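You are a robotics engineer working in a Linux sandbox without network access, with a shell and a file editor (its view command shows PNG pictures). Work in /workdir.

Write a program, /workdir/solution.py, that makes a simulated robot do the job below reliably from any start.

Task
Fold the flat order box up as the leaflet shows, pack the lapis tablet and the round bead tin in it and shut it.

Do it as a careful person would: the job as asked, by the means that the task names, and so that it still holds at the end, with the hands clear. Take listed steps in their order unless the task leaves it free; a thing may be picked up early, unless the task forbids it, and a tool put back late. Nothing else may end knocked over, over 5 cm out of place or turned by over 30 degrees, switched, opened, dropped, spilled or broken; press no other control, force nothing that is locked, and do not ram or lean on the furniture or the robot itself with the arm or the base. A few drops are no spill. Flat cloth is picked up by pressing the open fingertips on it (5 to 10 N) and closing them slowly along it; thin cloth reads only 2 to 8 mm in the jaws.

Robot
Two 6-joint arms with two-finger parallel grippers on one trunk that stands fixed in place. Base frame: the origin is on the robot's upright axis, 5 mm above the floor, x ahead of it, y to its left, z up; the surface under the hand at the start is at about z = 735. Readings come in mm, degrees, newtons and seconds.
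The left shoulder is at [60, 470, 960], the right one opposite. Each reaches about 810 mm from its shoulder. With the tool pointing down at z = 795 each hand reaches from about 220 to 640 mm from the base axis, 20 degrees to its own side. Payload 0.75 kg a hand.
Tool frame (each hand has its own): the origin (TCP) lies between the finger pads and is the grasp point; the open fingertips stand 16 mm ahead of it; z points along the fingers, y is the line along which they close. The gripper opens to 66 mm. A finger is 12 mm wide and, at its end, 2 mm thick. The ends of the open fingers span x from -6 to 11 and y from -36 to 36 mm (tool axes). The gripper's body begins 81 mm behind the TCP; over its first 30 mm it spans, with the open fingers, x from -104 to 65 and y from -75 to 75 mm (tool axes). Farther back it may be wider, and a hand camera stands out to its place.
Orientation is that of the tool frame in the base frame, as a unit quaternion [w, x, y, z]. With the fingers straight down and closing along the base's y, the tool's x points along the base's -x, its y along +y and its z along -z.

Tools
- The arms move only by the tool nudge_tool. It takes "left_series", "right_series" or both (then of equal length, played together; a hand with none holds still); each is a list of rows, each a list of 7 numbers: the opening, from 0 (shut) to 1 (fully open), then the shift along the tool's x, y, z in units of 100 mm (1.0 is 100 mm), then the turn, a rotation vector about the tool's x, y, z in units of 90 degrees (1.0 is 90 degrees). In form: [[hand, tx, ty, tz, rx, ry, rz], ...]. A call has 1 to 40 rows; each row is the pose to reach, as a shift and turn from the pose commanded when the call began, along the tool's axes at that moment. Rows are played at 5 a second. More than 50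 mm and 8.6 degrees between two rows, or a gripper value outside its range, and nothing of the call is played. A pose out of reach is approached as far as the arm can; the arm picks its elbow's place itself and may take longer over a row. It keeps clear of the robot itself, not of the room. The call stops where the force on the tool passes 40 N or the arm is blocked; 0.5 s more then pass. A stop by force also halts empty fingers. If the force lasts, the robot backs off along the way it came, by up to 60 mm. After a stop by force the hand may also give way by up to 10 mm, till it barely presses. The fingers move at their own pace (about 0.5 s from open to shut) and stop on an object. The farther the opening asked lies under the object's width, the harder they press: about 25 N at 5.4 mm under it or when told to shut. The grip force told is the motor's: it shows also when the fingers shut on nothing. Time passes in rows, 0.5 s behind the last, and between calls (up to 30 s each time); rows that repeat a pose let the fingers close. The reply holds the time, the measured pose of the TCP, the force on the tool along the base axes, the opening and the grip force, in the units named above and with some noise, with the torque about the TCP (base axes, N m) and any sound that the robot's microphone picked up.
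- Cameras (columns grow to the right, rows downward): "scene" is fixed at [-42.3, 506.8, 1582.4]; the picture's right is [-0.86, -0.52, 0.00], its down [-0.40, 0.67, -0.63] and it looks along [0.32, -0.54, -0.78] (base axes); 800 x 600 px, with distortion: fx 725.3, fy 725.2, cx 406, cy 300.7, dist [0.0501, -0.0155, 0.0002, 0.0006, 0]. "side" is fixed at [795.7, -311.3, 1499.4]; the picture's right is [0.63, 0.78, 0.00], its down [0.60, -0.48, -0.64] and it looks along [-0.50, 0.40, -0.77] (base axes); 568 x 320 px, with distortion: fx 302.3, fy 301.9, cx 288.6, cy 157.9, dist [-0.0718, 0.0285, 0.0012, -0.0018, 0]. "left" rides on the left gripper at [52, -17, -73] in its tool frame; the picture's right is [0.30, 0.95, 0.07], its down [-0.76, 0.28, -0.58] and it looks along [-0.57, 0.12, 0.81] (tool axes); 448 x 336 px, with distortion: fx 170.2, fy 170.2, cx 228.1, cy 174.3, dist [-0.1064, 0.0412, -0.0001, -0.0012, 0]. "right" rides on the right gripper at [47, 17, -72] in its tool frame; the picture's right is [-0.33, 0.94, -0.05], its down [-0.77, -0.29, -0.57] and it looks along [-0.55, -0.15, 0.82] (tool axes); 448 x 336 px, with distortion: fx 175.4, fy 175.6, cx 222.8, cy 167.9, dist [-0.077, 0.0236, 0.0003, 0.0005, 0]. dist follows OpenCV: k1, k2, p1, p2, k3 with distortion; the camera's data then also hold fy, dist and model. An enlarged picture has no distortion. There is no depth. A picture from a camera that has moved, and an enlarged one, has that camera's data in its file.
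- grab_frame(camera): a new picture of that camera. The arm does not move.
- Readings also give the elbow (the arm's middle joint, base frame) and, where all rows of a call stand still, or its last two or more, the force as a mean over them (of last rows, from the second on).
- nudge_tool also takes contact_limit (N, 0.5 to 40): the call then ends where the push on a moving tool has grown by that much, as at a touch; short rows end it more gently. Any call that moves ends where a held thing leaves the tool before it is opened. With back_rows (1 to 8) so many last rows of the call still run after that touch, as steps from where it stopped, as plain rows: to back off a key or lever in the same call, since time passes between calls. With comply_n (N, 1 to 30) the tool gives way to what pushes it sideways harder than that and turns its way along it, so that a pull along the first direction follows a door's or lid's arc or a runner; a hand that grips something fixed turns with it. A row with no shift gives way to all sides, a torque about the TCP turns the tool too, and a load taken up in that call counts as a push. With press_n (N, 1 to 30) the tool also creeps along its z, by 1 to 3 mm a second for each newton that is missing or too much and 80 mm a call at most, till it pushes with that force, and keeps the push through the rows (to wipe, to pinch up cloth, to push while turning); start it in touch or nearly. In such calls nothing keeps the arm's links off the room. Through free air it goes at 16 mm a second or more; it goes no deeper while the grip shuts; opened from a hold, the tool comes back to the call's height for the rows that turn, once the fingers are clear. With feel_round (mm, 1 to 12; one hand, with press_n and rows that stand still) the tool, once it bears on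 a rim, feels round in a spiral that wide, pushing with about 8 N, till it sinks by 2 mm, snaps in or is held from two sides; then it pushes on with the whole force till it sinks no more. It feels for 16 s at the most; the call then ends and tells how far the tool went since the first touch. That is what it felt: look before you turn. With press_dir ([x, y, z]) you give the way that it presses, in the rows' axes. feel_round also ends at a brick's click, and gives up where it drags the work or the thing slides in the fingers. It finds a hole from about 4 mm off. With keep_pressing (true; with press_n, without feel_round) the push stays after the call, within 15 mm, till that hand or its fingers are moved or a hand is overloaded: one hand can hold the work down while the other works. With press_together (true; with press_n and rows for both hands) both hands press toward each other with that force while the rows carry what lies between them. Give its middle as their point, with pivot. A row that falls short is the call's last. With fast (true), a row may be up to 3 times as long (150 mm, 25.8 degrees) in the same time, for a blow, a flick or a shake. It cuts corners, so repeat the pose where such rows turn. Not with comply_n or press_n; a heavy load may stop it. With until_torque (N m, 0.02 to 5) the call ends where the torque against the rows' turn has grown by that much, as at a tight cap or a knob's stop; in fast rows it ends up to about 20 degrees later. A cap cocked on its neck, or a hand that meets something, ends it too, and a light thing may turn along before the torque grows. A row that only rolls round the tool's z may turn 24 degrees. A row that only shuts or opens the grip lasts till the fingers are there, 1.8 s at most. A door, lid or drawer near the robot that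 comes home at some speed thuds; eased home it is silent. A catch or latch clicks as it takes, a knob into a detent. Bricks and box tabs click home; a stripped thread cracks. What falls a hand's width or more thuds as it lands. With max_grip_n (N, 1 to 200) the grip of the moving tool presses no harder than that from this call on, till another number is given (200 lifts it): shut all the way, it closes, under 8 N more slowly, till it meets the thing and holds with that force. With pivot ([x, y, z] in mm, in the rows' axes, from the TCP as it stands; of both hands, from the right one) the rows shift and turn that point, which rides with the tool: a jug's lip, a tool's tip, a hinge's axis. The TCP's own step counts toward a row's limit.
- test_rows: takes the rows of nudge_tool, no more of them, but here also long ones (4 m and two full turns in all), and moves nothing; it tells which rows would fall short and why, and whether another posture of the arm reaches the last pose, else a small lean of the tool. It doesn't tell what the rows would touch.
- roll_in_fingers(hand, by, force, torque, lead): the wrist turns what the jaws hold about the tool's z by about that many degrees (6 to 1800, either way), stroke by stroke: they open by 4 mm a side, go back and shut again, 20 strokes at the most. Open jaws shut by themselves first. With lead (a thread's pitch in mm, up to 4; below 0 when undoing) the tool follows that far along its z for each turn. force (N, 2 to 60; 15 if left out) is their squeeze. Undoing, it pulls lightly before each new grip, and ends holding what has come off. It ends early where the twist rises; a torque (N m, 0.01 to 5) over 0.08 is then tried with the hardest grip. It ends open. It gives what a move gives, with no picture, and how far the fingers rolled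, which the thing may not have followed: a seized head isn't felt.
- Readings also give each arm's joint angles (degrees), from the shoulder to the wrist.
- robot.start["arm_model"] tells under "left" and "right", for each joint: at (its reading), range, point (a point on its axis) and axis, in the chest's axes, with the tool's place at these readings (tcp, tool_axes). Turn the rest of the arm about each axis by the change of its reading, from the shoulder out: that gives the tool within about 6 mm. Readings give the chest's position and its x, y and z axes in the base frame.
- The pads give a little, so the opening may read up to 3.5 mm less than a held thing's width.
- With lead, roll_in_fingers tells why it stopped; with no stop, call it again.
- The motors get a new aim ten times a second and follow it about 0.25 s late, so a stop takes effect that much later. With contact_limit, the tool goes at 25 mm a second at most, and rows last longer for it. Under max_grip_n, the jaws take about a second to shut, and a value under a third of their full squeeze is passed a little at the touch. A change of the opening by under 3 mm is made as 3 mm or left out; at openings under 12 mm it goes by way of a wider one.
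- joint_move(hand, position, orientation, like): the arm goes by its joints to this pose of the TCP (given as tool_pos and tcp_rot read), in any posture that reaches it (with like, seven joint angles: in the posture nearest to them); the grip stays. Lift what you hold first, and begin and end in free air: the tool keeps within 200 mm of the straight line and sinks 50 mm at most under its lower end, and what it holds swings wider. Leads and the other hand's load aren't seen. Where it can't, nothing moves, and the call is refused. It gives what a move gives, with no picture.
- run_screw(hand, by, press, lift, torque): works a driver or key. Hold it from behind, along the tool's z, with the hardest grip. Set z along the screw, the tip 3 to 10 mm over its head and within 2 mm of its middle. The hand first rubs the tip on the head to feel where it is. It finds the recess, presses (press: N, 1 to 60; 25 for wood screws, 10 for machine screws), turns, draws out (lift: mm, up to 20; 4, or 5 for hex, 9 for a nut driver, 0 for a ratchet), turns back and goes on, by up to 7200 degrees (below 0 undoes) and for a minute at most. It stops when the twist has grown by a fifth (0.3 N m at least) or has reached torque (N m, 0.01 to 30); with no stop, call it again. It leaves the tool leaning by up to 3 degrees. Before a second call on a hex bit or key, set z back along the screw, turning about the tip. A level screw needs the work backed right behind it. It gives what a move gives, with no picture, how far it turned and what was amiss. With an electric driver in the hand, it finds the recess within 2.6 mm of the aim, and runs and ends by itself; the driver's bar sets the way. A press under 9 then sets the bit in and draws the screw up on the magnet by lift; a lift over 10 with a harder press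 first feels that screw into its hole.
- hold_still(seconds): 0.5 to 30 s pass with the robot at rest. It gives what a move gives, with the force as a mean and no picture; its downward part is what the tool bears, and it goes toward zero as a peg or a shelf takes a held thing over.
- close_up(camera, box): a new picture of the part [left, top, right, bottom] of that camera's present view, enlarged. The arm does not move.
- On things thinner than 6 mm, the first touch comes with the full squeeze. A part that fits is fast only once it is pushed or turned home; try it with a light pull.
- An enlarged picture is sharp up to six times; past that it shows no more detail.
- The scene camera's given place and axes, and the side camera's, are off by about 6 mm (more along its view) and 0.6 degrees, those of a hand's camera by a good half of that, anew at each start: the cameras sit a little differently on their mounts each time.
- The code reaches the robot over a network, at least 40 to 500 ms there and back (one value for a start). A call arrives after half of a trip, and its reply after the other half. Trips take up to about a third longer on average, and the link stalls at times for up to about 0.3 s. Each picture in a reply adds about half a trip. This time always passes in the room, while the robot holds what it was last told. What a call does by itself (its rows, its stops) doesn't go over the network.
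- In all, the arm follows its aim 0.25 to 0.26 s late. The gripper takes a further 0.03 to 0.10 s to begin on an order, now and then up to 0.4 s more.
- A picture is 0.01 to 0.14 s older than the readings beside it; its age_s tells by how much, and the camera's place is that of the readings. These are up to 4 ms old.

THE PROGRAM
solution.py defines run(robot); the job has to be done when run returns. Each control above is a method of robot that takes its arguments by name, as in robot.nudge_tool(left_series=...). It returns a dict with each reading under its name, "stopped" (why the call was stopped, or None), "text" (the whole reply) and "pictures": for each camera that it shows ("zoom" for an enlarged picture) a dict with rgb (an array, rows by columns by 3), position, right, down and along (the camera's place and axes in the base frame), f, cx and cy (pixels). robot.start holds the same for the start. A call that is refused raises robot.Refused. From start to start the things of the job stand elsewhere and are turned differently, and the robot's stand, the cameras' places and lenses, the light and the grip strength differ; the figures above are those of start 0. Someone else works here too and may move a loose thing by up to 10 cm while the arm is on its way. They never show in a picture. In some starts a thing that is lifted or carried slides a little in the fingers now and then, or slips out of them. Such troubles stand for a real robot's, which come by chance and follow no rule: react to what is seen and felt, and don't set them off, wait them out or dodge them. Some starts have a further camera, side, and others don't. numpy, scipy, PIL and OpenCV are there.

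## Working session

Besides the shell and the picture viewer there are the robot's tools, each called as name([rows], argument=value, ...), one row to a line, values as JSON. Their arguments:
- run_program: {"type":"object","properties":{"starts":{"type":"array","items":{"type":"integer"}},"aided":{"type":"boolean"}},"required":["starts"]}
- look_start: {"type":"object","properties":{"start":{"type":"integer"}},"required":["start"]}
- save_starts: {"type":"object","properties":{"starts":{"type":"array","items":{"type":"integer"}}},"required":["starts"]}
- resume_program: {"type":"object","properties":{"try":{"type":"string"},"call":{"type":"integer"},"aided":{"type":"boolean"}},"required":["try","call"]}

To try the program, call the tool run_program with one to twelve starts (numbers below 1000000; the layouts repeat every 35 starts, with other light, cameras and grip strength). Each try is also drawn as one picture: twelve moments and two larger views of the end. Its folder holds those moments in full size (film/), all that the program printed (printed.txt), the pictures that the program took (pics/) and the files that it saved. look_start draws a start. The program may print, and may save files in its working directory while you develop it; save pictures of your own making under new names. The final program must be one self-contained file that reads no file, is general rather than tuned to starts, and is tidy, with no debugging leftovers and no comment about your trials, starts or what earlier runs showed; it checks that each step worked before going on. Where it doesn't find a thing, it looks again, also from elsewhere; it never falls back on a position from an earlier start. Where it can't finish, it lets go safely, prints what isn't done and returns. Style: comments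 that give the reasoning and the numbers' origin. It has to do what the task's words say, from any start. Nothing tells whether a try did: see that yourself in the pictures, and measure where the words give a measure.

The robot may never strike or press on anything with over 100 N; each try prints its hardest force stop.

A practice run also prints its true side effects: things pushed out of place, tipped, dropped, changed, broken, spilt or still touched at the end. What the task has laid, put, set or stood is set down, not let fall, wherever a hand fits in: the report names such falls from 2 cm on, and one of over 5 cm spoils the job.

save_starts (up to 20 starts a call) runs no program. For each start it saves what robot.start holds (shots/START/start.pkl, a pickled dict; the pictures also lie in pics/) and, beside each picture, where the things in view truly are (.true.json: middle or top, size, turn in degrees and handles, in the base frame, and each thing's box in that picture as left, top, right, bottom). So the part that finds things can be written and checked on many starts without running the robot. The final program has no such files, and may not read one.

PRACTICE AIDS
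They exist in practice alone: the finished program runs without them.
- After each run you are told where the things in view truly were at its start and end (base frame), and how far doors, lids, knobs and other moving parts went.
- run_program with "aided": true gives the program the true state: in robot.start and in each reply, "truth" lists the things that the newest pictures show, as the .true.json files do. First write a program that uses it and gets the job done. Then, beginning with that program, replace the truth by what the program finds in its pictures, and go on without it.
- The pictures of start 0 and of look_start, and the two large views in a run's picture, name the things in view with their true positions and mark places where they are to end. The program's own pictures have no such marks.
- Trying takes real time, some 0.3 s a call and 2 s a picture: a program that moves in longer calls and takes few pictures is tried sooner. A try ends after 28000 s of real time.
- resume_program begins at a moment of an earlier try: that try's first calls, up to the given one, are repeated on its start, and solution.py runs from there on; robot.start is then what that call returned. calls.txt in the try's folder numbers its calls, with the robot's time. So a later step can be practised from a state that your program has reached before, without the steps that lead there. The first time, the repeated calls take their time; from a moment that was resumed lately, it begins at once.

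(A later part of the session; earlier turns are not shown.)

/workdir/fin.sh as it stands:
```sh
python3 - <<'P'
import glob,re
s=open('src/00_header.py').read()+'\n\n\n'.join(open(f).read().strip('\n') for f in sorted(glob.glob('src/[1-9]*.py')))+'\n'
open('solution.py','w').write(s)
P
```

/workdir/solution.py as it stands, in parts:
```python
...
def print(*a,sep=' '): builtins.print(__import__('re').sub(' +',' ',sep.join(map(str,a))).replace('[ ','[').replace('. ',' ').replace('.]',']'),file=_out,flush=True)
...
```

run_program(starts=[10027,21,28], aided=true)

```text
start 10027: the program ran to its end; ended at 142 s after 102 calls; force stops 0; side effects: none; picture: runs/097_start10027/film.png
truly, at the start (base frame, mm): flat order box middle [386.0, -225.0, 747.0], turned -151.0 degrees; lapis tablet middle [599.0, 21.0, 753.0], turned -34.0 degrees; flat order box inside top [387.0, -226.0, 748.0], turned -151.0 degrees; round bead tin middle [411.0, 29.0, 754.0], turned -127.0 degrees; flat order box back wall middle [434.0, -313.0, 747.0], turned to -0.0 degrees (shut 90.0, open 0.0); flat order box right side middle [293.0, -276.0, 747.0], turned to -0.0 degrees (shut 90.0, open 0.0); flat order box left side middle [479.0, -174.0, 747.0], turned to -0.0 degrees (shut 90.0, open 0.0); flat order box front wall middle [338.0, -136.0, 747.0], turned to -0.0 degrees (shut 90.0, open 0.0); flat order box right back ear middle [342.0, -363.0, 747.0], turned to 0.0 degrees (shut 90.0, open 0.0); flat order box left back ear middle [527.0, -262.0, 747.0], turned to 0.0 degrees (shut 90.0, open 0.0); flat order box wall top middle [325.0, -112.0, 747.0], turned to -0.0 degrees (shut 90.0, open 0.0); flat order box right front ear middle [244.0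, -186.0, 747.0], turned to -0.0 degrees (shut 90.0, open 0.0); flat order box left front ear middle [429.0, -84.0, 747.0], turned to -0.0 degrees (shut 90.0, open 0.0); flat order box inner wall middle [312.0, -89.0, 747.0], turned to 0.0 degrees (shut 90.0, open 0.0); flat order box lid middle [480.0, -397.0, 747.0], turned to 0.0 degrees (shut 90.0, open 0.0); flat order box right lid wing middle [398.0, -445.0, 747.0], turned to 0.0 degrees (shut 90.0, open 0.0)
truly, at the end (base frame, mm): flat order box middle [386.0, -225.0, 747.0], turned -151.0 degrees; lapis tablet middle [572.0, 227.0, 753.0], turned -1.0 degrees; flat order box inside top [387.0, -226.0, 748.0], turned -151.0 degrees; round bead tin middle [404.0, 262.0, 754.0], turned 172.0 degrees; flat order box right back ear middle [342.0, -363.0, 747.0], turned to 0.0 degrees (shut 90.0, open 0.0); flat order box right side middle [293.0, -276.0, 747.0], turned to -0.0 degrees (shut 90.0, open 0.0); flat order box back wall middle [434.0, -313.0, 747.0], turned to -0.0 degrees (shut 90.0, open 0.0); flat order box right lid wing middle [398.0, -445.0, 747.0], turned to 0.0 degrees (shut 90.0, open 0.0); flat order box lid middle [480.0, -397.0, 747.0], turned to 0.0 degrees (shut 90.0, open 0.0); flat order box right front ear middle [244.0, -186.0, 747.0], turned to -0.0 degrees (shut 90.0, open 0.0); flat order box front wall middle [338.0, -136.0, 747.0], turned to -0.0 degrees (shut 90.0, open 0.0); flat order box left back ear middle [527.0, -262.0, 747.0], turned to 0.0 degrees (shut 90.0, open 0.0); flat order box wall top middle [325.0, -112.0, 747.0], turned to -0.0 degrees (shut 90.0, open 0.0); flat order box left side middle [479.0, -174.0, 747.0], turned to -0.0 degrees (shut 90.0, open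 0.0); flat order box left lid wing middle [565.0, -354.0, 747.0], turned to 0.0 degrees (shut 90.0, open 0.0); flat order box lid flap middle [524.0, -477.0, 747.0], turned to 0.0 degrees (shut 90.0, open 0.0)
truly, parts that move: flat order box back wall turns from 90 (shut) to 0 (open) degrees: -0 at the start, -0 to -0 on the way, -0 at the end; flat order box right side turns from 90 (shut) to 0 (open) degrees: -0 at the start, -0 to -0 on the way, -0 at the end; flat order box left side turns from 90 (shut) to 0 (open) degrees: -0 at the start, -0 to -0 on the way, -0 at the end; flat order box front wall turns from 90 (shut) to 0 (open) degrees: -0 at the start, -0 to -0 on the way, -0 at the end; flat order box right back ear turns from 90 (shut) to 0 (open) degrees: 0 at the start, 0 to 0 on the way, 0 at the end; flat order box left back ear turns from 90 (shut) to 0 (open) degrees: 0 at the start, 0 to 0 on the way, 0 at the end; flat order box wall top turns from 90 (shut) to 0 (open) degrees: -0 at the start, -0 to -0 on the way, -0 at the end; flat order box right front ear turns from 90 (shut) to 0 (open) degrees: -0 at the start, -0 to -0 on the way, -0 at the end

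start 21: the program ran to its end; ended at 166 s after 112 calls; force stops 0; side effects: none; picture: runs/097_start21/film.png
truly, at the start (base frame, mm): flat order box middle [426.0, -161.0, 749.0], turned -169.0 degrees; lapis tablet middle [359.0, 92.0, 756.0], turned 180.0 degrees; flat order box inside top [426.0, -163.0, 751.0], turned -169.0 degrees; round bead tin middle [609.0, -50.0, 757.0], turned -17.0 degrees; flat order box right back ear middle [341.0, -279.0, 749.0], turned to 0.0 degrees (shut 90.0, open 0.0); flat order box right side middle [322.0, -181.0, 749.0], turned to -0.0 degrees (shut 90.0, open 0.0); flat order box back wall middle [445.0, -260.0, 749.0], turned to -0.0 degrees (shut 90.0, open 0.0); flat order box right lid wing middle [369.0, -375.0, 749.0], turned to 0.0 degrees (shut 90.0, open 0.0); flat order box inner wall middle [397.0, -9.0, 749.0], turned to 0.0 degrees (shut 90.0, open 0.0); flat order box right front ear middle [303.0, -80.0, 749.0], turned to -0.0 degrees (shut 90.0, open 0.0); flat order box lid middle [462.0, -354.0, 749.0], turned to 0.0 degrees (shut 90.0, open 0.0); flat order box wall top middle [402.0, -35.0, 749.0], turned to -0.0 degrees (shut 90.0, open 0.0); flat order box front wall middle [407.0, -62.0, 749.0], turned to -0.0 degrees (shut 90.0, open 0.0); flat order box left back ear middle [548.0, -240.0, 749.0], turned to 0.0 degrees (shut 90.0, open 0.0); flat order box left side middle [530.0, -142.0, 749.0], turned to -0.0 degrees (shut 90.0, open 0.0); flat order box left front ear middle [511.0, -41.0, 749.0], turned to -0.0 degrees (shut 90.0, open 0.0)
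truly, at the end (base frame, mm): flat order box middle [426.0, -161.0, 749.0], turned -169.0 degrees; lapis tablet middle [310.0, 280.0, 756.0], turned -180.0 degrees; flat order box inside top [426.0, -163.0, 751.0], turned -169.0 degrees; round bead tin middle [404.0, 316.0, 757.0], turned 50.0 degrees; flat order box right lid wing middle [369.0, -375.0, 749.0], turned to 0.0 degrees (shut 90.0, open 0.0); flat order box right back ear middle [341.0, -279.0, 749.0], turned to 0.0 degrees (shut 90.0, open 0.0); flat order box lid middle [462.0, -354.0, 749.0], turned to 0.0 degrees (shut 90.0, open 0.0); flat order box back wall middle [445.0, -260.0, 749.0], turned to -0.0 degrees (shut 90.0, open 0.0); flat order box right side middle [322.0, -181.0, 749.0], turned to -0.0 degrees (shut 90.0, open 0.0); flat order box lid flap middle [479.0, -443.0, 749.0], turned to 0.0 degrees (shut 90.0, open 0.0); flat order box left lid wing middle [557.0, -339.0, 749.0], turned to 0.0 degrees (shut 90.0, open 0.0); flat order box left back ear middle [548.0, -240.0, 749.0], turned to 0.0 degrees (shut 90.0, open 0.0); flat order box right front ear middle [303.0, -80.0, 749.0], turned to -0.0 degrees (shut 90.0, open 0.0); flat order box left side middle [530.0, -142.0, 749.0], turned to -0.0 degrees (shut 90.0, open 0.0); flat order box front wall middle [407.0, -62.0, 749.0], turned to -0.0 degrees (shut 90.0, open 0.0); flat order box wall top middle [402.0, -35.0, 749.0], turned to -0.0 degrees (shut 90.0, open 0.0)
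truly, parts that move: flat order box right back ear turns from 90 (shut) to 0 (open) degrees: 0 at the start, 0 to 0 on the way, 0 at the end; flat order box right side turns from 90 (shut) to 0 (open) degrees: -0 at the start, -0 to -0 on the way, -0 at the end; flat order box back wall turns from 90 (shut) to 0 (open) degrees: -0 at the start, -0 to -0 on the way, -0 at the end; flat order box right lid wing turns from 90 (shut) to 0 (open) degrees: 0 at the start, 0 to 0 on the way, 0 at the end; flat order box inner wall turns from 90 (shut) to 0 (open) degrees: 0 at the start, 0 to 0 on the way, 0 at the end; flat order box right front ear turns from 90 (shut) to 0 (open) degrees: -0 at the start, -0 to -0 on the way, -0 at the end; flat order box lid turns from 90 (shut) to 0 (open) degrees: 0 at the start, 0 to 0 on the way, 0 at the end; flat order box wall top turns from 90 (shut) to 0 (open) degrees: -0 at the start, -0 to -0 on the way, -0 at the end

start 28: the program ran to its end; ended at 208 s after 115 calls; force stops 0; side effects: none; picture: runs/097_start28/film.png
truly, at the start (base frame, mm): flat order box middle [284.0, -236.0, 748.0], turned 140.0 degrees; lapis tablet middle [467.0, -78.0, 755.0], turned -8.0 degrees; flat order box inside top [283.0, -238.0, 749.0], turned 140.0 degrees; round bead tin middle [394.0, 7.0, 755.0], turned 79.0 degrees; order box leaflet middle [462.0, -532.0, 879.0], turned -130.0 degrees; flat order box left side middle [366.0, -303.0, 748.0], turned to -0.0 degrees (shut 90.0, open 0.0); flat order box left back ear middle [302.0, -381.0, 748.0], turned to 0.0 degrees (shut 90.0, open 0.0); flat order box left front ear middle [431.0, -224.0, 748.0], turned to -0.0 degrees (shut 90.0, open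 0.0); flat order box back wall middle [220.0, -314.0, 748.0], turned to -0.0 degrees (shut 90.0, open 0.0); flat order box left lid wing middle [231.0, -451.0, 748.0], turned to 0.0 degrees (shut 90.0, open 0.0); flat order box front wall middle [348.0, -158.0, 748.0], turned to -0.0 degrees (shut 90.0, open 0.0); flat order box wall top middle [366.0, -137.0, 748.0], turned to -0.0 degrees (shut 90.0, open 0.0); flat order box lid middle [159.0, -388.0, 748.0], turned to 0.0 degrees (shut 90.0, open 0.0); flat order box inner wall middle [383.0, -117.0, 748.0], turned to 0.0 degrees (shut 90.0, open 0.0); flat order box right side middle [203.0, -169.0, 748.0], turned to -0.0 degrees (shut 90.0, open 0.0); flat order box right front ear middle [268.0, -90.0, 748.0], turned to -0.0 degrees (shut 90.0, open 0.0)
truly, at the end (base frame, mm): flat order box middle [284.0, -236.0, 748.0], turned 140.0 degrees; lapis tablet middle [494.0, 223.0, 755.0], turned -121.0 degrees; flat order box inside top [283.0, -238.0, 749.0], turned 140.0 degrees; round bead tin middle [591.0, 122.0, 755.0], turned 50.0 degrees; flat order box left back ear middle [302.0, -381.0, 748.0], turned to 0.0 degrees (shut 90.0, open 0.0); flat order box left side middle [366.0, -303.0, 748.0], turned to -0.0 degrees (shut 90.0, open 0.0); flat order box back wall middle [220.0, -314.0, 748.0], turned to -0.0 degrees (shut 90.0, open 0.0); flat order box left lid wing middle [231.0, -451.0, 748.0], turned to 0.0 degrees (shut 90.0, open 0.0); flat order box left front ear middle [431.0, -224.0, 748.0], turned to -0.0 degrees (shut 90.0, open 0.0); flat order box lid middle [159.0, -388.0, 748.0], turned to 0.0 degrees (shut 90.0, open 0.0); flat order box front wall middle [348.0, -158.0, 748.0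], turned to -0.0 degrees (shut 90.0, open 0.0); order box leaflet middle [462.0, -532.0, 879.0], turned -130.0 degrees; flat order box right back ear middle [139.0, -246.0, 748.0], turned to 0.0 degrees (shut 90.0, open 0.0); flat order box right side middle [203.0, -169.0, 748.0], turned to -0.0 degrees (shut 90.0, open 0.0); flat order box wall top middle [366.0, -137.0, 748.0], turned to -0.0 degrees (shut 90.0, open 0.0); flat order box inner wall middle [383.0, -117.0, 748.0], turned to 0.0 degrees (shut 90.0, open 0.0)
truly, parts that move: flat order box left side turns from 90 (shut) to 0 (open) degrees: -0 at the start, -0 to -0 on the way, -0 at the end; flat order box left back ear turns from 90 (shut) to 0 (open) degrees: 0 at the start, 0 to 0 on the way, 0 at the end; flat order box left front ear turns from 90 (shut) to 0 (open) degrees: -0 at the start, -0 to -0 on the way, -0 at the end; flat order box back wall turns from 90 (shut) to 0 (open) degrees: -0 at the start, -0 to -0 on the way, -0 at the end; flat order box left lid wing turns from 90 (shut) to 0 (open) degrees: 0 at the start, 0 to 0 on the way, 0 at the end; flat order box front wall turns from 90 (shut) to 0 (open) degrees: -0 at the start, -0 to -0 on the way, -0 at the end; flat order box wall top turns from 90 (shut) to 0 (open) degrees: -0 at the start, -0 to -0 on the way, -0 at the end; flat order box lid turns from 90 (shut) to 0 (open) degrees: 0 at the start, 0 to 0 on the way, 0 at the end
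```

```bash
cd /workdir && export OMP_NUM_THREADS=1 OPENBLAS_NUM_THREADS=1 && tail -n +2 runs/097_start*/out.txt; bash fin.sh; wc -l solution.py; python3 -m pyflakes solution.py 2>&1 | head; python3 dry.py 3003 | tail -5; ls runs | sed 's/.*start//' | sort -n | uniq | tr '\n' ' '; ls shots | sort -n | tail -8 | tr '\n' ' '; python3 -c "
print([n%35 for n in (6006, 7011, 8018, 9043, 10027, 11016, 12062, 13025, 14029, 15024,1001,2002,3003,4004,5005)])
print([(k, (20000+i*1000)//35*35+35+k) for i,k in enumerate((28,17,6,14,16,8,2,10,19,23,12,20))])"
```

```text
==> runs/097_start10027/out.txt <==
102 -: tin[1 1] tin[0 1] tab[0 1]-2 tab[0 -2]2 rake tab[-1 2]2 tab[-1 3]1 
end 142 s cpu 22

==> runs/097_start21/out.txt <==
112 -: tin[2 0] tin[1 1] rake tin[0 1] tin[0 2] rake tin[2 1] tin[-1 2] tab[0 1]0 tab[-2 0]0 
end 166 s cpu 20

==> runs/097_start28/out.txt <==
115 -: tin[-1 3] tin[0 5] tab[1 2]0 tab[2 2]-2 rake tab[1 1]-2 tab[1 2]1 rake tab[2 3]1 tab[-1 5]-3 
end 207 s cpu 34
2269 solution.py
python3.13: No module named pyflakes
The box is folded, packed and shut.
pictures 274
0 1 2 3 4 5 7 8 9 11 12 13 14 15 16 17 19 20 21 22 23 24 25 26 27 28 29 30 31 32 33 34 35 37 42 43 49 52 56 57 60 63 71 78 83 84 108 110 116 122 140 145 146 148 151 175 183 194 319 321 325 331 333 335 338 339 341 342 350 352 354 356 358 360 362 364 366 368 1001 2002 3003 4004 5005 6006 7011 8018 9043 10027 11016 12062 13025 14029 15024 153 154 155 156 157 158 159 3003 [21, 11, 3, 13, 17, 26, 22, 5, 29, 9, 21, 7, 28, 14, 0]
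[(28, 20048), (17, 21052), (6, 22021), (14, 23044), (16, 24026), (8, 25033), (2, 26007), (10, 27030), (19, 28054), (23, 29038), (12, 30042), (20, 31030)]
```

```bash
cd /workdir && cat src/35_vision.py
```

```text
# ---------------------------------------------------------------- pictures

CARD_COLOUR = np.array([1.16, 1, .84])      # its hue under white light; each camera is balanced to it
BURNT_OUT = 232                             # brightness from which a picture's hues are clipped


def told_pose(picture):
    axes = np.column_stack([picture["right"], picture["down"], picture["along"]])
    return pose(picture["position"], Rotation.from_matrix(axes).as_matrix())


class Camera:
    """What has to be put right in a camera's place and colours."""

    def __init__(self, name, picture, arm):
        self.name, self.arm, self.dazzled = name, arm, True
        rgb = picture["rgb"].reshape(-1, 3) + 8.
        dark = rgb[rgb.sum(1) <= np.percentile(rgb.sum(1), 25)]      # mostly the robot itself, which is grey
        self.gain = [1.03, 1, 1.02] / np.median(dark / dark[:, 1:2], 0)
        self.told = inv(arm.read) @ told_pose(picture) if arm else told_pose(picture)
        self.mount = self.told      # its true pose; for a hand camera, seen from the fingertips

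    def true_pose(self, view):
        error = self.mount @ inv(self.told)
        if self.arm:
            error = self.arm.true_pose(view.q) @ error @ inv(self.arm.forward(view.q))
        return error @ view.told

    def balance(self, views, blank):
        """Take the colours from the blank. Its brighter half is card even if the aim is some cm off.
        Strong light burns the card out; then what is white has to pass for card."""
        points = apply(blank.frame, Grid((-60, -260), (60, 160), 10).at(CARD))
        rgb = np.vstack([view.sample(view.pixels(points))[view.sees(points)] for view in views if view.camera is self])
        if len(rgb) > 50:
            card = np.median(rgb[rgb[:, 0] >= np.median(rgb[:, 0])], 0)
            gain, self.dazzled = CARD_COLOUR * card[1] / card, card[1] > BURNT_OUT - 10
            gain = np.where(card > 258, np.minimum(gain, self.gain), gain)      # a clipped red reads too low
            if card[1] < BURNT_OUT + 10 and (gain / self.gain).max() < 1.25:
                self.gain = gain


class View:
    """A picture of the room, the camera that took it, and the balls that stood in its way."""

    def __init__(self, camera, picture, room, screens):
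        self.camera, self.room, self.screens = camera, room, screens
        self.rgb = cv2.GaussianBlur(picture["rgb"].astype(np.float32), (0, 0), .7) + 8
        self.focal = np.array([picture["f"], picture.get("fy", picture["f"])])
        self.centre = np.array([picture["cx"], picture["cy"]])
        self.dist = np.zeros(5) if picture.get("dist") is None else picture["dist"]
        self.size = np.array(self.rgb.shape[1::-1])
        self.told = told_pose(picture)
        self.q = camera.arm and camera.arm.q
        self.pose = camera.true_pose(self)

    def pixels(self, points, camera=None):
        p = apply(inv(self.pose if camera is None else camera), points)
        x, y = (np.clip(p[..., i] / np.maximum(p[..., 2], 1), -3, 3) for i in (0, 1))
        k1, k2, p1, p2, k3 = self.dist
        r2 = x * x + y * y
        bent = np.minimum(r2, 1.5 * norm(self.centre / self.focal) ** 2)   # the model holds in view only
        scale = 1 + bent * (k1 + bent * (k2 + bent * k3))
        return self.centre + self.focal * np.stack([x * scale + 2 * p1 * x * y + p2 * (r2 + 2 * x * x),
                                                    y * scale + 2 * p2 * x * y + p1 * (r2 + 2 * y * y)], -1)

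    def grain(self, points):
        """How many mm a pixel covers at these points."""
        return np.maximum(apply(inv(self.pose), points)[..., 2], 1) / self.focal[0]

    def sees(self, points):
        at = self.pixels(points)
        rays, centres = points - self.pose[:3, 3], self.screens[:, :3] - self.pose[:3, 3]
        lengths = norm(rays, axis=-1, keepdims=True)
        along = np.float32(rays / lengths) @ np.float32(centres.T)
        grazing = np.sqrt(np.maximum((centres ** 2).sum(1) - (self.screens[:, 3] + 3) ** 2, 0))
        return ((at > 1) & (at < self.size - 2)).all(-1) & ~((along > grazing) & (along < lengths)).any(-1)

    def sample(self, pixels):
        found = cv2.remap(self.rgb, pixels.astype(np.float32).reshape(len(pixels), -1, 2), None,
                          cv2.INTER_LINEAR, borderValue=(1, 1, 1))
        return found.reshape(*pixels.shape[:-1], 3)

    def colours(self, pixels):
        """Red, green and blue at these pixels, balanced; outside the picture black."""
        rgb = self.sample(pixels)
        burnt = self.camera.dazzled & (rgb[..., :2].min(-1, keepdims=True) > BURNT_OUT)
        return np.moveaxis(np.where(burnt, rgb[..., :1] * CARD_COLOUR / CARD_COLOUR[0], rgb * self.camera.gain), -1, 0)

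    def shows(self, points):
        """Which of these points are in sight, and which of them look like card and like mat."""
        seen, rgb = self.sees(points), self.colours(self.pixels(points))
        return seen, seen & is_card(rgb), seen & is_mat(rgb)

    def shadows(self, box):
        """The parts of the table that the box's faces hide."""
        eye, table = self.pose[:3, 3], box.frame[2, 3]
        return [eye + (face - eye) * (eye[2] - table) / np.maximum(eye[2] - face[:, 2:], 10) for face in box.faces()]

    def across(self, points, along, outward):
        """Pixels of points on edges that run `along`, and the picture's normals of these edges."""
        at = self.pixels(points)
        normals = (self.pixels(points + along) - at)[:, ::-1] * [1, -1]
        normals /= norm(normals, axis=1, keepdims=True) + 1e-9
        return at, normals * np.sign((normals * (self.pixels(points + outward) - at)).sum(1, keepdims=True))

    def find_edges(self, at, normals, reach, judge):
        """Search `reach` pixels along the normals for the sharpest step that `judge` accepts."""
        steps = np.arange(-reach - 3, reach + 3.1, .5)
        rgb = self.colours(at[:, None] + normals[:, None] * steps[:, None])
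        slope = abs(rgb[:2, :, 5:-7] - rgb[:2, :, 7:-5]).sum(0)
        merit = slope * judge(rgb[:, :, :-12], rgb[:, :, 12:]) * (np.minimum(rgb[0, :, :-12], rgb[0, :, 12:]) > 8)
        rows, best = np.arange(len(at)), merit.argmax(1).clip(1, slope.shape[1] - 2)
        before, peak, after = (slope[rows, best + i] for i in (-1, 0, 1))
        shift = steps[6:-6][best] + np.clip((after - before) / (4 * peak - 2 * before - 2 * after + 1e-6), -1, 1) / 2
        return at + normals * shift[:, None], merit[rows, best] > 14


def warmth(rgb):
    """About 0.24 for card, 0 for grey, and below that for the mat."""
    return np.log(rgb[0] / np.sqrt(rgb[1] * rgb[2]))


def greenness(rgb):
    """About -0.02 for card, paper and the arms; for the mat 0.04 under glare, else 0.1 or more."""
    return np.log(rgb[1] / rgb[0] ** .6 / rgb[2] ** .4)


def is_card(rgb):
    return (warmth(rgb) > .05) & (rgb[0] > 70)


def is_mat(rgb):
    return (greenness(rgb) > .025) & (rgb[1] > np.maximum(rgb[0], .72 * rgb[2])) & (rgb[1] > 40)


def card_on_mat(inside, outside):
    return (warmth(inside) > np.maximum(warmth(outside) + .2, .03)) & (outside[1] > 1.05 * outside[0])


def finger_on_anything(inside, outside):
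    return (inside.max(0) < 110) & (outside[1] > 1.4 * inside[1])


class Outline:
    """Edges found in a picture, and the points of a model that belong on them."""

    def __init__(self, view, places):
        self.view, self.places, self.points = view, places, {}
        self.found, self.normals = np.zeros((2, 0, 2))

    def search(self, name, points, at, normals, reach, judge):
        if len(points):
            found, good = self.view.find_edges(at, normals, reach, judge)
            self.points[name] = points[good]
            self.found, self.normals = np.vstack([self.found, found[good]]), np.vstack([self.normals, normals[good]])

    def model(self, places=None):
        places = places or self.places
        return np.vstack([np.zeros((0, 3))] + [apply(places[name], p) for name, p in self.points.items()])

    def misses(self, places=None, camera=None):
        """Pixels by which the model would miss the edges from these places or this camera."""
        return ((self.view.pixels(self.model(places), camera) - self.found) * self.normals).sum(1)


def box_outline(view, box, reach):
    """Where the box's edges stand against the mat."""
    outline, mask = Outline(view, box.places()), paint(view.size, map(view.pixels, box.faces()))
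    for name, T in outline.places.items():
        points, out = RIMS[name]
        sight = apply(inv(T), view.pose[:3, 3]) - points
        # Of a cut edge's two borders, the outline is the one between a seen and an unseen face.
        face = -np.sign((sight * out).sum(1) * sight[:, 2])[:, None] * Z
        points = points + face * CARD / 2
        at, normals = view.across(apply(T, points), np.cross(out, Z) @ T[:3, :3].T, (out + face) @ T[:3, :3].T)
        bare = lookup(mask, at + 3 * normals) + lookup(mask, at + 5 * normals) == 0
        bare &= ((at > 4) & (at < view.size - 5)).all(1) & view.sees(apply(T, points))
        outline.search(name, points[bare], at[bare], normals[bare], reach, card_on_mat)
    return outline


def finger_outline(view, reach):
    """Where the ends of its own open fingers show in a hand camera whose pose is told from them."""
    edges = []
    for side in (1, -1):
        flats = [0, -side, -FINGER_GAP], [0, side, FINGER_GAP + FINGER_THICKENS]
        for v, flat in enumerate(flats):
            edges += [(on_finger(side, OPEN, u, v, 0), X, flat, Z) for u in np.linspace(-.7, .7, 5)]
            for u in (1, -1):
                edge = on_finger(side, OPEN, u, v, np.arange(3, 22, 2))
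                edges += [(point, edge[1] - edge[0], flat, [u, 0, FINGER_WIDENS + u * FINGER_DRIFT]) for point in edge]
    points, along, one, other = np.array(edges).transpose(1, 0, 2)
    sight = view.pose[:3, 3] - points
    bare = (sight * one).sum(1) * (sight * other).sum(1) < 0
    outline = Outline(view, {"hand": np.eye(4)})
    outline.search("hand", points[bare], *view.across(points[bare], along[bare], (one + other)[bare]),
                   reach, finger_on_anything)
    return outline


def fit_camera(view, outline_within, reaches=(16, 8, 4, 2), doubt=(20, 4)):
    """Move the view's camera, by about `doubt` mm and degrees at most, until an outline fits.
    Gives the number of edge points that agree and the covariance of the camera's pose."""
    first = view.pose
    shift = np.zeros(6)
    for reach in reaches:
        outline = outline_within(reach)
        shift, covariance = robust_fit(lambda v: outline.misses(camera=first @ small(v)) * 4 / reach,
                                       np.repeat(doubt, 3), shift)
        view.pose = first @ small(shift)
    return (abs(outline.misses()) < .7).sum(), covariance


def fit_box(views, box):
    """The box's place and folds, near the given ones, that best fit its outline in all views, and
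    how many mm its place is still in doubt. A hand camera counts for more than a fixed one, since
    it shares what is left of its arm's errors."""
    def shaped(v):
        return Box(box.frame @ pose([*v[:2], 0], rz(v[2])), {n: box.angles[n] + d for n, d in zip(PANELS, v[3:])})

    def misses(v):
        places, shifts = shaped(v).places(), v[3 + len(PANELS):].reshape(-1, 3)
        return np.concatenate([outline.misses(places, pose(shift) @ outline.view.pose)
                               for outline, shift in zip(outlines, shifts)]) * grain / np.hypot(reach / 4, grain / 2)

    doubt = np.concatenate([[15, 15, 5], [2] * len(PANELS)] + [[.5, .5, 1.5] if v.camera.arm else [2, 2, 1] for v in views])
    values = 0. * doubt
    for reach in (20, 10, 5, 3):
        outlines = [box_outline(v, shaped(values), np.clip(round(reach / v.grain(box.frame[:3, 3])), 2, 30)) for v in views]
        grain = np.concatenate([outline.view.grain(outline.model()) for outline in outlines])
        # Neighbouring edge points err together, so ten of them count as one.
        values, covariance = robust_fit(misses, doubt, values, 3, .1)
    return shaped(values), np.sqrt(np.diag(covariance)[:3] @ [1, 1, 4])


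def misfit(views, box):
    """The share of the box that looks like mat. The outer 4 mm of its picture are left out: a wall
    that is seen edge-on lies there as a whole."""
    counts, points = 0, box.middles()
    for view in views:
        depth = cv2.distanceTransform(paint(view.size, map(view.pixels, box.faces())), cv2.DIST_L2, 3)
        inner = lookup(depth, view.pixels(points)) * view.grain(points) > 4
        counts += (np.array(view.shows(points)) & inner).sum(1)
    return counts[2] / max(counts[0], 1)


def find_box(view, box, turns, allowed=True):
    """The best of the table's allowed places for this shape in a picture, with card inside it and
    mat around it, after its score between 0 and 1."""
    place = box.frame[:3, 3]
    _, card, mat = np.float32(view.shows(TABLE.at(place[2])))
    sight, near, found = view.pose[:3, 3] - place, Grid((-350, -350), (350, 350), TABLE.cell), []
    for turn in turns:
        inside = near.paint(face - face[:, 2:] * sight / sight[2] for face in box.put(pose(axes=rz(turn))).faces())
        ring = ~inside & (near.distance(inside) < 20)
        score = cv2.filter2D(card - mat, -1, inside / inside.sum(), borderType=cv2.BORDER_CONSTANT)
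        score *= cv2.filter2D(mat, -1, ring / ring.sum(), borderType=cv2.BORDER_CONSTANT)
        score = np.where(allowed, score, -1)
        found.append((score.max(), box.put(pose([*TABLE.xy.reshape(-1, 2)[score.argmax()], place[2]], rz(turn)))))
    return max(found, key=lambda scored: scored[0])


def fluting(view, T, name):
    """How strongly the flutes show where a panel's cut edge would be: light and dark take turns
    along it every few mm, which gives 0.1 or more, against 0.02 on plain card."""
    points, out = RIMS[name]
    cut = (out[:, 0] * np.sign(points[:, 0]) > .7) & ((apply(inv(T), view.pose[:3, 3]) * out).sum(1) > (points * out).sum(1))
    if not cut.any():
        return 0
    ends = apply(T, points[cut, None] + np.cross(out[cut], Z)[:, None] * np.arange(-3, 4)[:, None])
    rgb = view.colours(view.pixels(ends))
    steps = np.minimum(abs(np.log(rgb[0, :, 2:] / rgb[0, :, :-2])), .25).mean(1)
    return (steps * view.sees(ends[:, 3]) * (warmth(rgb).min(1) > 0)).mean()


def likeness(views, boxes, near):
    """For each box, the mm² of this grid where it would hide card, less twice those of mat. Wood
    and floor beyond the mat look like card, and so may the mat's glare in a flat view."""
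    scores, points = np.zeros(len(boxes)), near.at(boxes[0].frame[2, 3])
    for view in views:
        _, card, mat = np.float32(view.shows(points))
        sight = view.pose[:3, 3] - points
        card *= (lookup(view.room.to_edge, TABLE.index(points)) > 3) & (sight[..., 2] > sin(25) * norm(sight, axis=-1))
        scores += [(card - 2 * mat)[near.paint(view.shadows(box))].sum() for box in boxes]
    return scores * near.cell ** 2


def fit_shape(views, box, shapes):
    """The box in the best of these shapes. A panel should hide card and no mat, and have flutes
    at its edge; where neither tells, the angle nearest to the expected one wins."""
    boxes, corners = [box.folded(shape) for shape in shapes], box.moving(shapes)
    border = 20 + np.ptp(corners[:, 2])
    # Scaled so that a strip of 1 mm along an edge, flutes of 0.01 and 10 degrees weigh the same.
    width = max(np.ptp(PANELS[name].outline @ PANELS[name].out[1::-1]) for name in shapes[0])
    scores = likeness(views, boxes, Grid(corners.min(0) - border, corners.max(0) + border, 1.5)) / (2 * width)
    for (i, variant), name in product(enumerate(boxes), shapes[0]):
        scores[i] -= abs(variant.angles[name] - box.angles[name]) / 10
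        if name.endswith(("side", "ear", "wing")):
            scores[i] += sum(100 * max(0, fluting(view, variant.places()[name], name) - .04) for view in views)
    return boxes[scores.argmax()]


def recognise(views, box, shapes):
    """The box near where it is expected. Where the arms hide most of it, it is taken to be there."""
    for _ in range(1 + bool(shapes)):
        shaped = fit_shape(views, box, shapes) if shapes else box
        fitted, doubt = fit_box(views, shaped)
        if doubt > 3:
            return shaped
        box = box.put(fitted.frame)
    return fitted


# The two things to pack: length, width, height and corner radius. Sizes differ by up to 8 %.
ITEMS = {"tablet": np.array([76.5, 48.5, 17, 8]), "tin": np.array([53, 53, 18, 26.5])}
Item = namedtuple("Item", "name frame size")        # frame: middle of its underside, x along its length


def alike(item):
    """The frames from which an item looks the same."""
    return [item.frame @ pose(axes=rz(turn)) for turn in range(0, 360, 30 if item.name == "tin" else 180)]


def beyond(size, points):
    """How far points, told in its frame, lie outside an item's outline."""
    out = abs(points) - size[:2] / 2 + size[3]
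    return norm(np.maximum(out, 0), axis=-1) + np.minimum(out.max(-1), 0) - size[3]


def bare(view, points, box, border):
    """Which of these level points are in sight, and which of them show the mat, its wooden border
    or the box. The tin's lid can take on the hue of card, but then it is paler or much darker."""
    def covered(faces):
        return lookup(cv2.dilate(paint(view.size, map(view.pixels, faces)), None, iterations=2), pixels) > 0

    pixels, level = view.pixels(points), points[0, 0, 2]
    seen, wood, mat = view.shows(points)
    seen &= ~covered(np.maximum(face, [-np.inf, -np.inf, level]) for face in box.faces() if face[:, 2].max() > level)
    rgb = view.colours(pixels)
    card = seen & covered(box.faces()) & (warmth(rgb) > .05)
    if card.any():
        card &= (rgb[0] > .55 * np.median(rgb[0][card])) & (warmth(rgb) > .6 * np.median(warmth(rgb)[card]))
    return seen, seen & (mat | wood & border | card)


def find_item(views, name, area, box, border, needed):
    """The place in this grid where an item's shape is not bare and its surroundings are, which
    scores up to 2; None if no cell has the score that is `needed` there."""
    base, looks, ground = box.frame[2, 3], 1e-9, 0
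    # The tin's side mirrors the mat, so only its lid tells. Sharper views count for more.
    for view, height in product(views, (17, 12 if name == "tin" else 4)):
        points = area.at(base + height)
        seen, empty = bare(view, points, box, border)
        weight = np.maximum(view.grain(points), 1) ** -2
        looks, ground = looks + seen * weight, ground + empty * weight
    solid = np.float32(np.clip(1 - 4 * ground / looks, -1, 1) * (looks > 1e-9))
    reach = area.cell * round(60 / area.cell)
    near, best, found = Grid((-reach, -reach), (reach, reach), area.cell), 0, None
    for scale, turn in product((.88, .94, 1, 1.06), [0] if name == "tin" else range(0, 180, 4)):
        size = ITEMS[name] * scale
        outside = beyond(size, near.xy @ rz(turn)[:2, :2])
        inner, outer = (outside < 0) * np.exp(outside / 8), (outside > 0) * np.exp(-outside / 5)
        score = cv2.filter2D(solid, -1, inner / inner.sum() - outer / outer.sum(), borderType=cv2.BORDER_CONSTANT)
        score *= score > needed
        if score.max() > best:
            best = score.max()
            found = Item(name, pose([*area.xy.reshape(-1, 2)[score.argmax()], base], rz(turn)), size)
    return found
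```

run_program(starts=[20048,21052,22021,23044,24026,25033,26007,27030,28054,29038,30042,31030])

```text
start 20048: the program ran to its end; ended at 1085 s after 722 calls; force stops 0; side effects: none; picture: runs/098_start20048/film.png
truly, at the start (base frame, mm): flat order box middle [284.0, -236.0, 748.0], turned 140.0 degrees; lapis tablet middle [467.0, -78.0, 755.0], turned -8.0 degrees; flat order box inside top [283.0, -238.0, 749.0], turned 140.0 degrees; round bead tin middle [394.0, 7.0, 755.0], turned 79.0 degrees; flat order box left side middle [366.0, -303.0, 748.0], turned to -0.0 degrees (shut 90.0, open 0.0); order box leaflet middle [462.0, -532.0, 879.0], turned -130.0 degrees; flat order box left back ear middle [302.0, -381.0, 748.0], turned to 0.0 degrees (shut 90.0, open 0.0); flat order box right front ear middle [268.0, -90.0, 748.0], turned to -0.0 degrees (shut 90.0, open 0.0); flat order box inner wall middle [383.0, -117.0, 748.0], turned to 0.0 degrees (shut 90.0, open 0.0); flat order box wall top middle [366.0, -137.0, 748.0], turned to -0.0 degrees (shut 90.0, open 0.0); flat order box left front ear middle [431.0, -224.0, 748.0], turned to -0.0 degrees (shut 90.0, open 0.0); flat order box back wall middle [220.0, -314.0, 748.0], turned to -0.0 degrees (shut 90.0, open 0.0); flat order box front wall middle [348.0, -158.0, 748.0], turned to -0.0 degrees (shut 90.0, open 0.0); flat order box left lid wing middle [231.0, -451.0, 748.0], turned to 0.0 degrees (shut 90.0, open 0.0); flat order box lid middle [159.0, -388.0, 748.0], turned to 0.0 degrees (shut 90.0, open 0.0); flat order box right side middle [203.0, -169.0, 748.0], turned to -0.0 degrees (shut 90.0, open 0.0)
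truly, at the end (base frame, mm): flat order box middle [407.0, -23.0, 748.0], turned -170.0 degrees; lapis tablet middle [381.0, -32.0, 758.0], turned -82.0 degrees; flat order box inside top [408.0, -25.0, 749.0], turned -170.0 degrees; round bead tin middle [444.0, -24.0, 758.0], turned 88.0 degrees; order box leaflet middle [462.0, -532.0, 879.0], turned -130.0 degrees; flat order box right back ear middle [366.0, -104.0, 772.0], turned to 92.0 degrees (shut 90.0, open 0.0); flat order box back wall middle [421.0, -98.0, 772.0], turned to 90.5 degrees (shut 90.0, open 0.0); flat order box right lid wing middle [331.0, -39.0, 774.0], turned to 87.8 degrees (shut 90.0, open 0.0); flat order box wall top middle [395.0, 49.0, 796.0], turned to 92.2 degrees (shut 90.0, open 0.0); flat order box left back ear middle [474.0, -84.0, 772.0], turned to 93.7 degrees (shut 90.0, open 0.0); flat order box right side middle [327.0, -37.0, 772.0], turned to 89.6 degrees (shut 90.0, open 0.0); flat order box front wall middle [394.0, 53.0, 772.0], turned to 89.4 degrees (shut 90.0, open 0.0); flat order box right front ear middle [343.0, 40.0, 772.0], turned to 89.6 degrees (shut 90.0, open 0.0); flat order box inner wall middle [395.0, 46.0, 772.0], turned to 86.9 degrees (shut 90.0, open 0.0); flat order box lid middle [408.0, -28.0, 793.0], turned to 92.1 degrees (shut 90.0, open 0.0); flat order box lid flap middle [396.0, 42.0, 770.0], turned to 88.2 degrees (shut 90.0, open 0.0)
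truly, parts that move: flat order box left side turns from 90 (shut) to 0 (open) degrees: -0 at the start, -0 to 142.7 on the way, 89.6 at the end; flat order box left back ear turns from 90 (shut) to 0 (open) degrees: 0 at the start, -18.4 to 172 on the way, 93.7 at the end; flat order box right front ear turns from 90 (shut) to 0 (open) degrees: -0 at the start, -7.1 to 164.6 on the way, 89.6 at the end; flat order box inner wall turns from 90 (shut) to 0 (open) degrees: 0 at the start, 0 to 109.4 on the way, 86.9 at the end; flat order box wall top turns from 90 (shut) to 0 (open) degrees: -0 at the start, -0 to 97.5 on the way, 92.2 at the end; flat order box left front ear turns from 90 (shut) to 0 (open) degrees: -0 at the start, -18.5 to 164.9 on the way, 89.6 at the end; flat order box back wall turns from 90 (shut) to 0 (open) degrees: -0 at the start, -1.2 to 90.6 on the way, 90.5 at the end; flat order box front wall turns from 90 (shut) to 0 (open) degrees: -0 at the start, -0 to 90.6 on the way, 89.4 at the end
The box is folded, packed and shut.

start 21052: the program ran to its end; ended at 950 s after 725 calls; force stops 0; side effects: none; picture: runs/098_start21052/film.png
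truly, at the start (base frame, mm): flat order box middle [386.0, -225.0, 747.0], turned -151.0 degrees; lapis tablet middle [599.0, 22.0, 753.0], turned -34.0 degrees; flat order box inside top [387.0, -226.0, 748.0], turned -151.0 degrees; round bead tin middle [411.0, 29.0, 754.0], turned -127.0 degrees; flat order box back wall middle [434.0, -313.0, 747.0], turned to -0.0 degrees (shut 90.0, open 0.0); flat order box lid middle [480.0, -397.0, 747.0], turned to 0.0 degrees (shut 90.0, open 0.0); flat order box right back ear middle [342.0, -363.0, 747.0], turned to 0.0 degrees (shut 90.0, open 0.0); flat order box right lid wing middle [398.0, -445.0, 747.0], turned to 0.0 degrees (shut 90.0, open 0.0); flat order box left lid wing middle [565.0, -354.0, 747.0], turned to 0.0 degrees (shut 90.0, open 0.0); flat order box left back ear middle [527.0, -262.0, 747.0], turned to 0.0 degrees (shut 90.0, open 0.0); flat order box lid flap middle [524.0, -477.0, 747.0], turned to 0.0 degrees (shut 90.0, open 0.0); flat order box right side middle [293.0, -276.0, 747.0], turned to -0.0 degrees (shut 90.0, open 0.0); order box leaflet middle [710.0, -340.0, 878.0], turned -93.0 degrees; flat order box left side middle [479.0, -174.0, 747.0], turned to -0.0 degrees (shut 90.0, open 0.0); flat order box front wall middle [338.0, -136.0, 747.0], turned to -0.0 degrees (shut 90.0, open 0.0); flat order box right front ear middle [244.0, -186.0, 747.0], turned to -0.0 degrees (shut 90.0, open 0.0)
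truly, at the end (base frame, mm): flat order box middle [371.0, 94.0, 747.0], turned -172.0 degrees; lapis tablet middle [345.0, 85.0, 756.0], turned -81.0 degrees; flat order box inside top [372.0, 92.0, 748.0], turned -172.0 degrees; round bead tin middle [407.0, 93.0, 757.0], turned -179.0 degrees; flat order box wall top middle [361.0, 167.0, 795.0], turned to 91.4 degrees (shut 90.0, open 0.0); flat order box front wall middle [360.0, 170.0, 771.0], turned to 89.4 degrees (shut 90.0, open 0.0); flat order box right front ear middle [309.0, 159.0, 771.0], turned to 89.6 degrees (shut 90.0, open 0.0); flat order box inner wall middle [361.0, 163.0, 771.0], turned to 87.8 degrees (shut 90.0, open 0.0); flat order box lid flap middle [362.0, 160.0, 769.0], turned to 88.2 degrees (shut 90.0, open 0.0); flat order box left front ear middle [413.0, 174.0, 771.0], turned to 89.6 degrees (shut 90.0, open 0.0); flat order box lid middle [372.0, 89.0, 791.0], turned to 92.1 degrees (shut 90.0, open 0.0); flat order box right side middle [291.0, 82.0, 771.0], turned to 89.6 degrees (shut 90.0, open 0.0); flat order box right lid wing middle [295.0, 80.0, 773.0], turned to 87.8 degrees (shut 90.0, open 0.0); flat order box left lid wing middle [449.0, 103.0, 773.0], turned to 87.8 degrees (shut 90.0, open 0.0); flat order box left side middle [452.0, 106.0, 771.0], turned to 89.6 degrees (shut 90.0, open 0.0); flat order box right back ear middle [328.0, 15.0, 771.0], turned to 93.0 degrees (shut 90.0, open 0.0)
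truly, parts that move: flat order box back wall turns from 90 (shut) to 0 (open) degrees: -0 at the start, -1.2 to 90.6 on the way, 90.6 at the end; flat order box lid turns from 90 (shut) to 0 (open) degrees: 0 at the start, -3.2 to 92.1 on the way, 92.1 at the end; flat order box right back ear turns from 90 (shut) to 0 (open) degrees: 0 at the start, -2 to 167.8 on the way, 93 at the end; flat order box right lid wing turns from 90 (shut) to 0 (open) degrees: 0 at the start, 0 to 102.5 on the way, 87.8 at the end; flat order box left lid wing turns from 90 (shut) to 0 (open) degrees: 0 at the start, 0 to 102.2 on the way, 87.8 at the end; flat order box left back ear turns from 90 (shut) to 0 (open) degrees: 0 at the start, 0 to 172 on the way, 92.6 at the end; flat order box lid flap turns from 90 (shut) to 0 (open) degrees: 0 at the start, 0 to 150.4 on the way, 88.2 at the end; flat order box right side turns from 90 (shut) to 0 (open) degrees: -0 at the start, -0 to 135.4 on the way, 89.6 at the end
far side: not in place yet
The box is folded, packed and shut.

start 22021: the program ran to its end; ended at 1108 s after 739 calls; force stops 0; side effects: none; picture: runs/098_start22021/film.png
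truly, at the start (base frame, mm): flat order box middle [462.0, -202.0, 735.0], turned 161.0 degrees; lapis tablet middle [369.0, 16.0, 742.0], turned 127.0 degrees; flat order box inside top [461.0, -204.0, 736.0], turned 161.0 degrees; round bead tin middle [537.0, 65.0, 742.0], turned -159.0 degrees; flat order box right side middle [362.0, -169.0, 735.0], turned to -0.0 degrees (shut 90.0, open 0.0); flat order box right back ear middle [330.0, -264.0, 735.0], turned to 0.0 degrees (shut 90.0, open 0.0); flat order box right front ear middle [395.0, -71.0, 735.0], turned to -0.0 degrees (shut 90.0, open 0.0); flat order box back wall middle [430.0, -298.0, 735.0], turned to -0.0 degrees (shut 90.0, open 0.0); flat order box inner wall middle [511.0, -55.0, 735.0], turned to 0.0 degrees (shut 90.0, open 0.0); flat order box wall top middle [503.0, -81.0, 735.0], turned to -0.0 degrees (shut 90.0, open 0.0); flat order box front wall middle [494.0, -107.0, 735.0], turned to -0.0 degrees (shut 90.0, open 0.0); flat order box right lid wing middle [308.0, -361.0, 735.0], turned to 0.0 degrees (shut 90.0, open 0.0); flat order box lid middle [400.0, -388.0, 735.0], turned to 0.0 degrees (shut 90.0, open 0.0); flat order box left side middle [562.0, -236.0, 735.0], turned to -0.0 degrees (shut 90.0, open 0.0); flat order box left back ear middle [530.0, -331.0, 735.0], turned to 0.0 degrees (shut 90.0, open 0.0); flat order box left front ear middle [595.0, -139.0, 735.0], turned to -0.0 degrees (shut 90.0, open 0.0)
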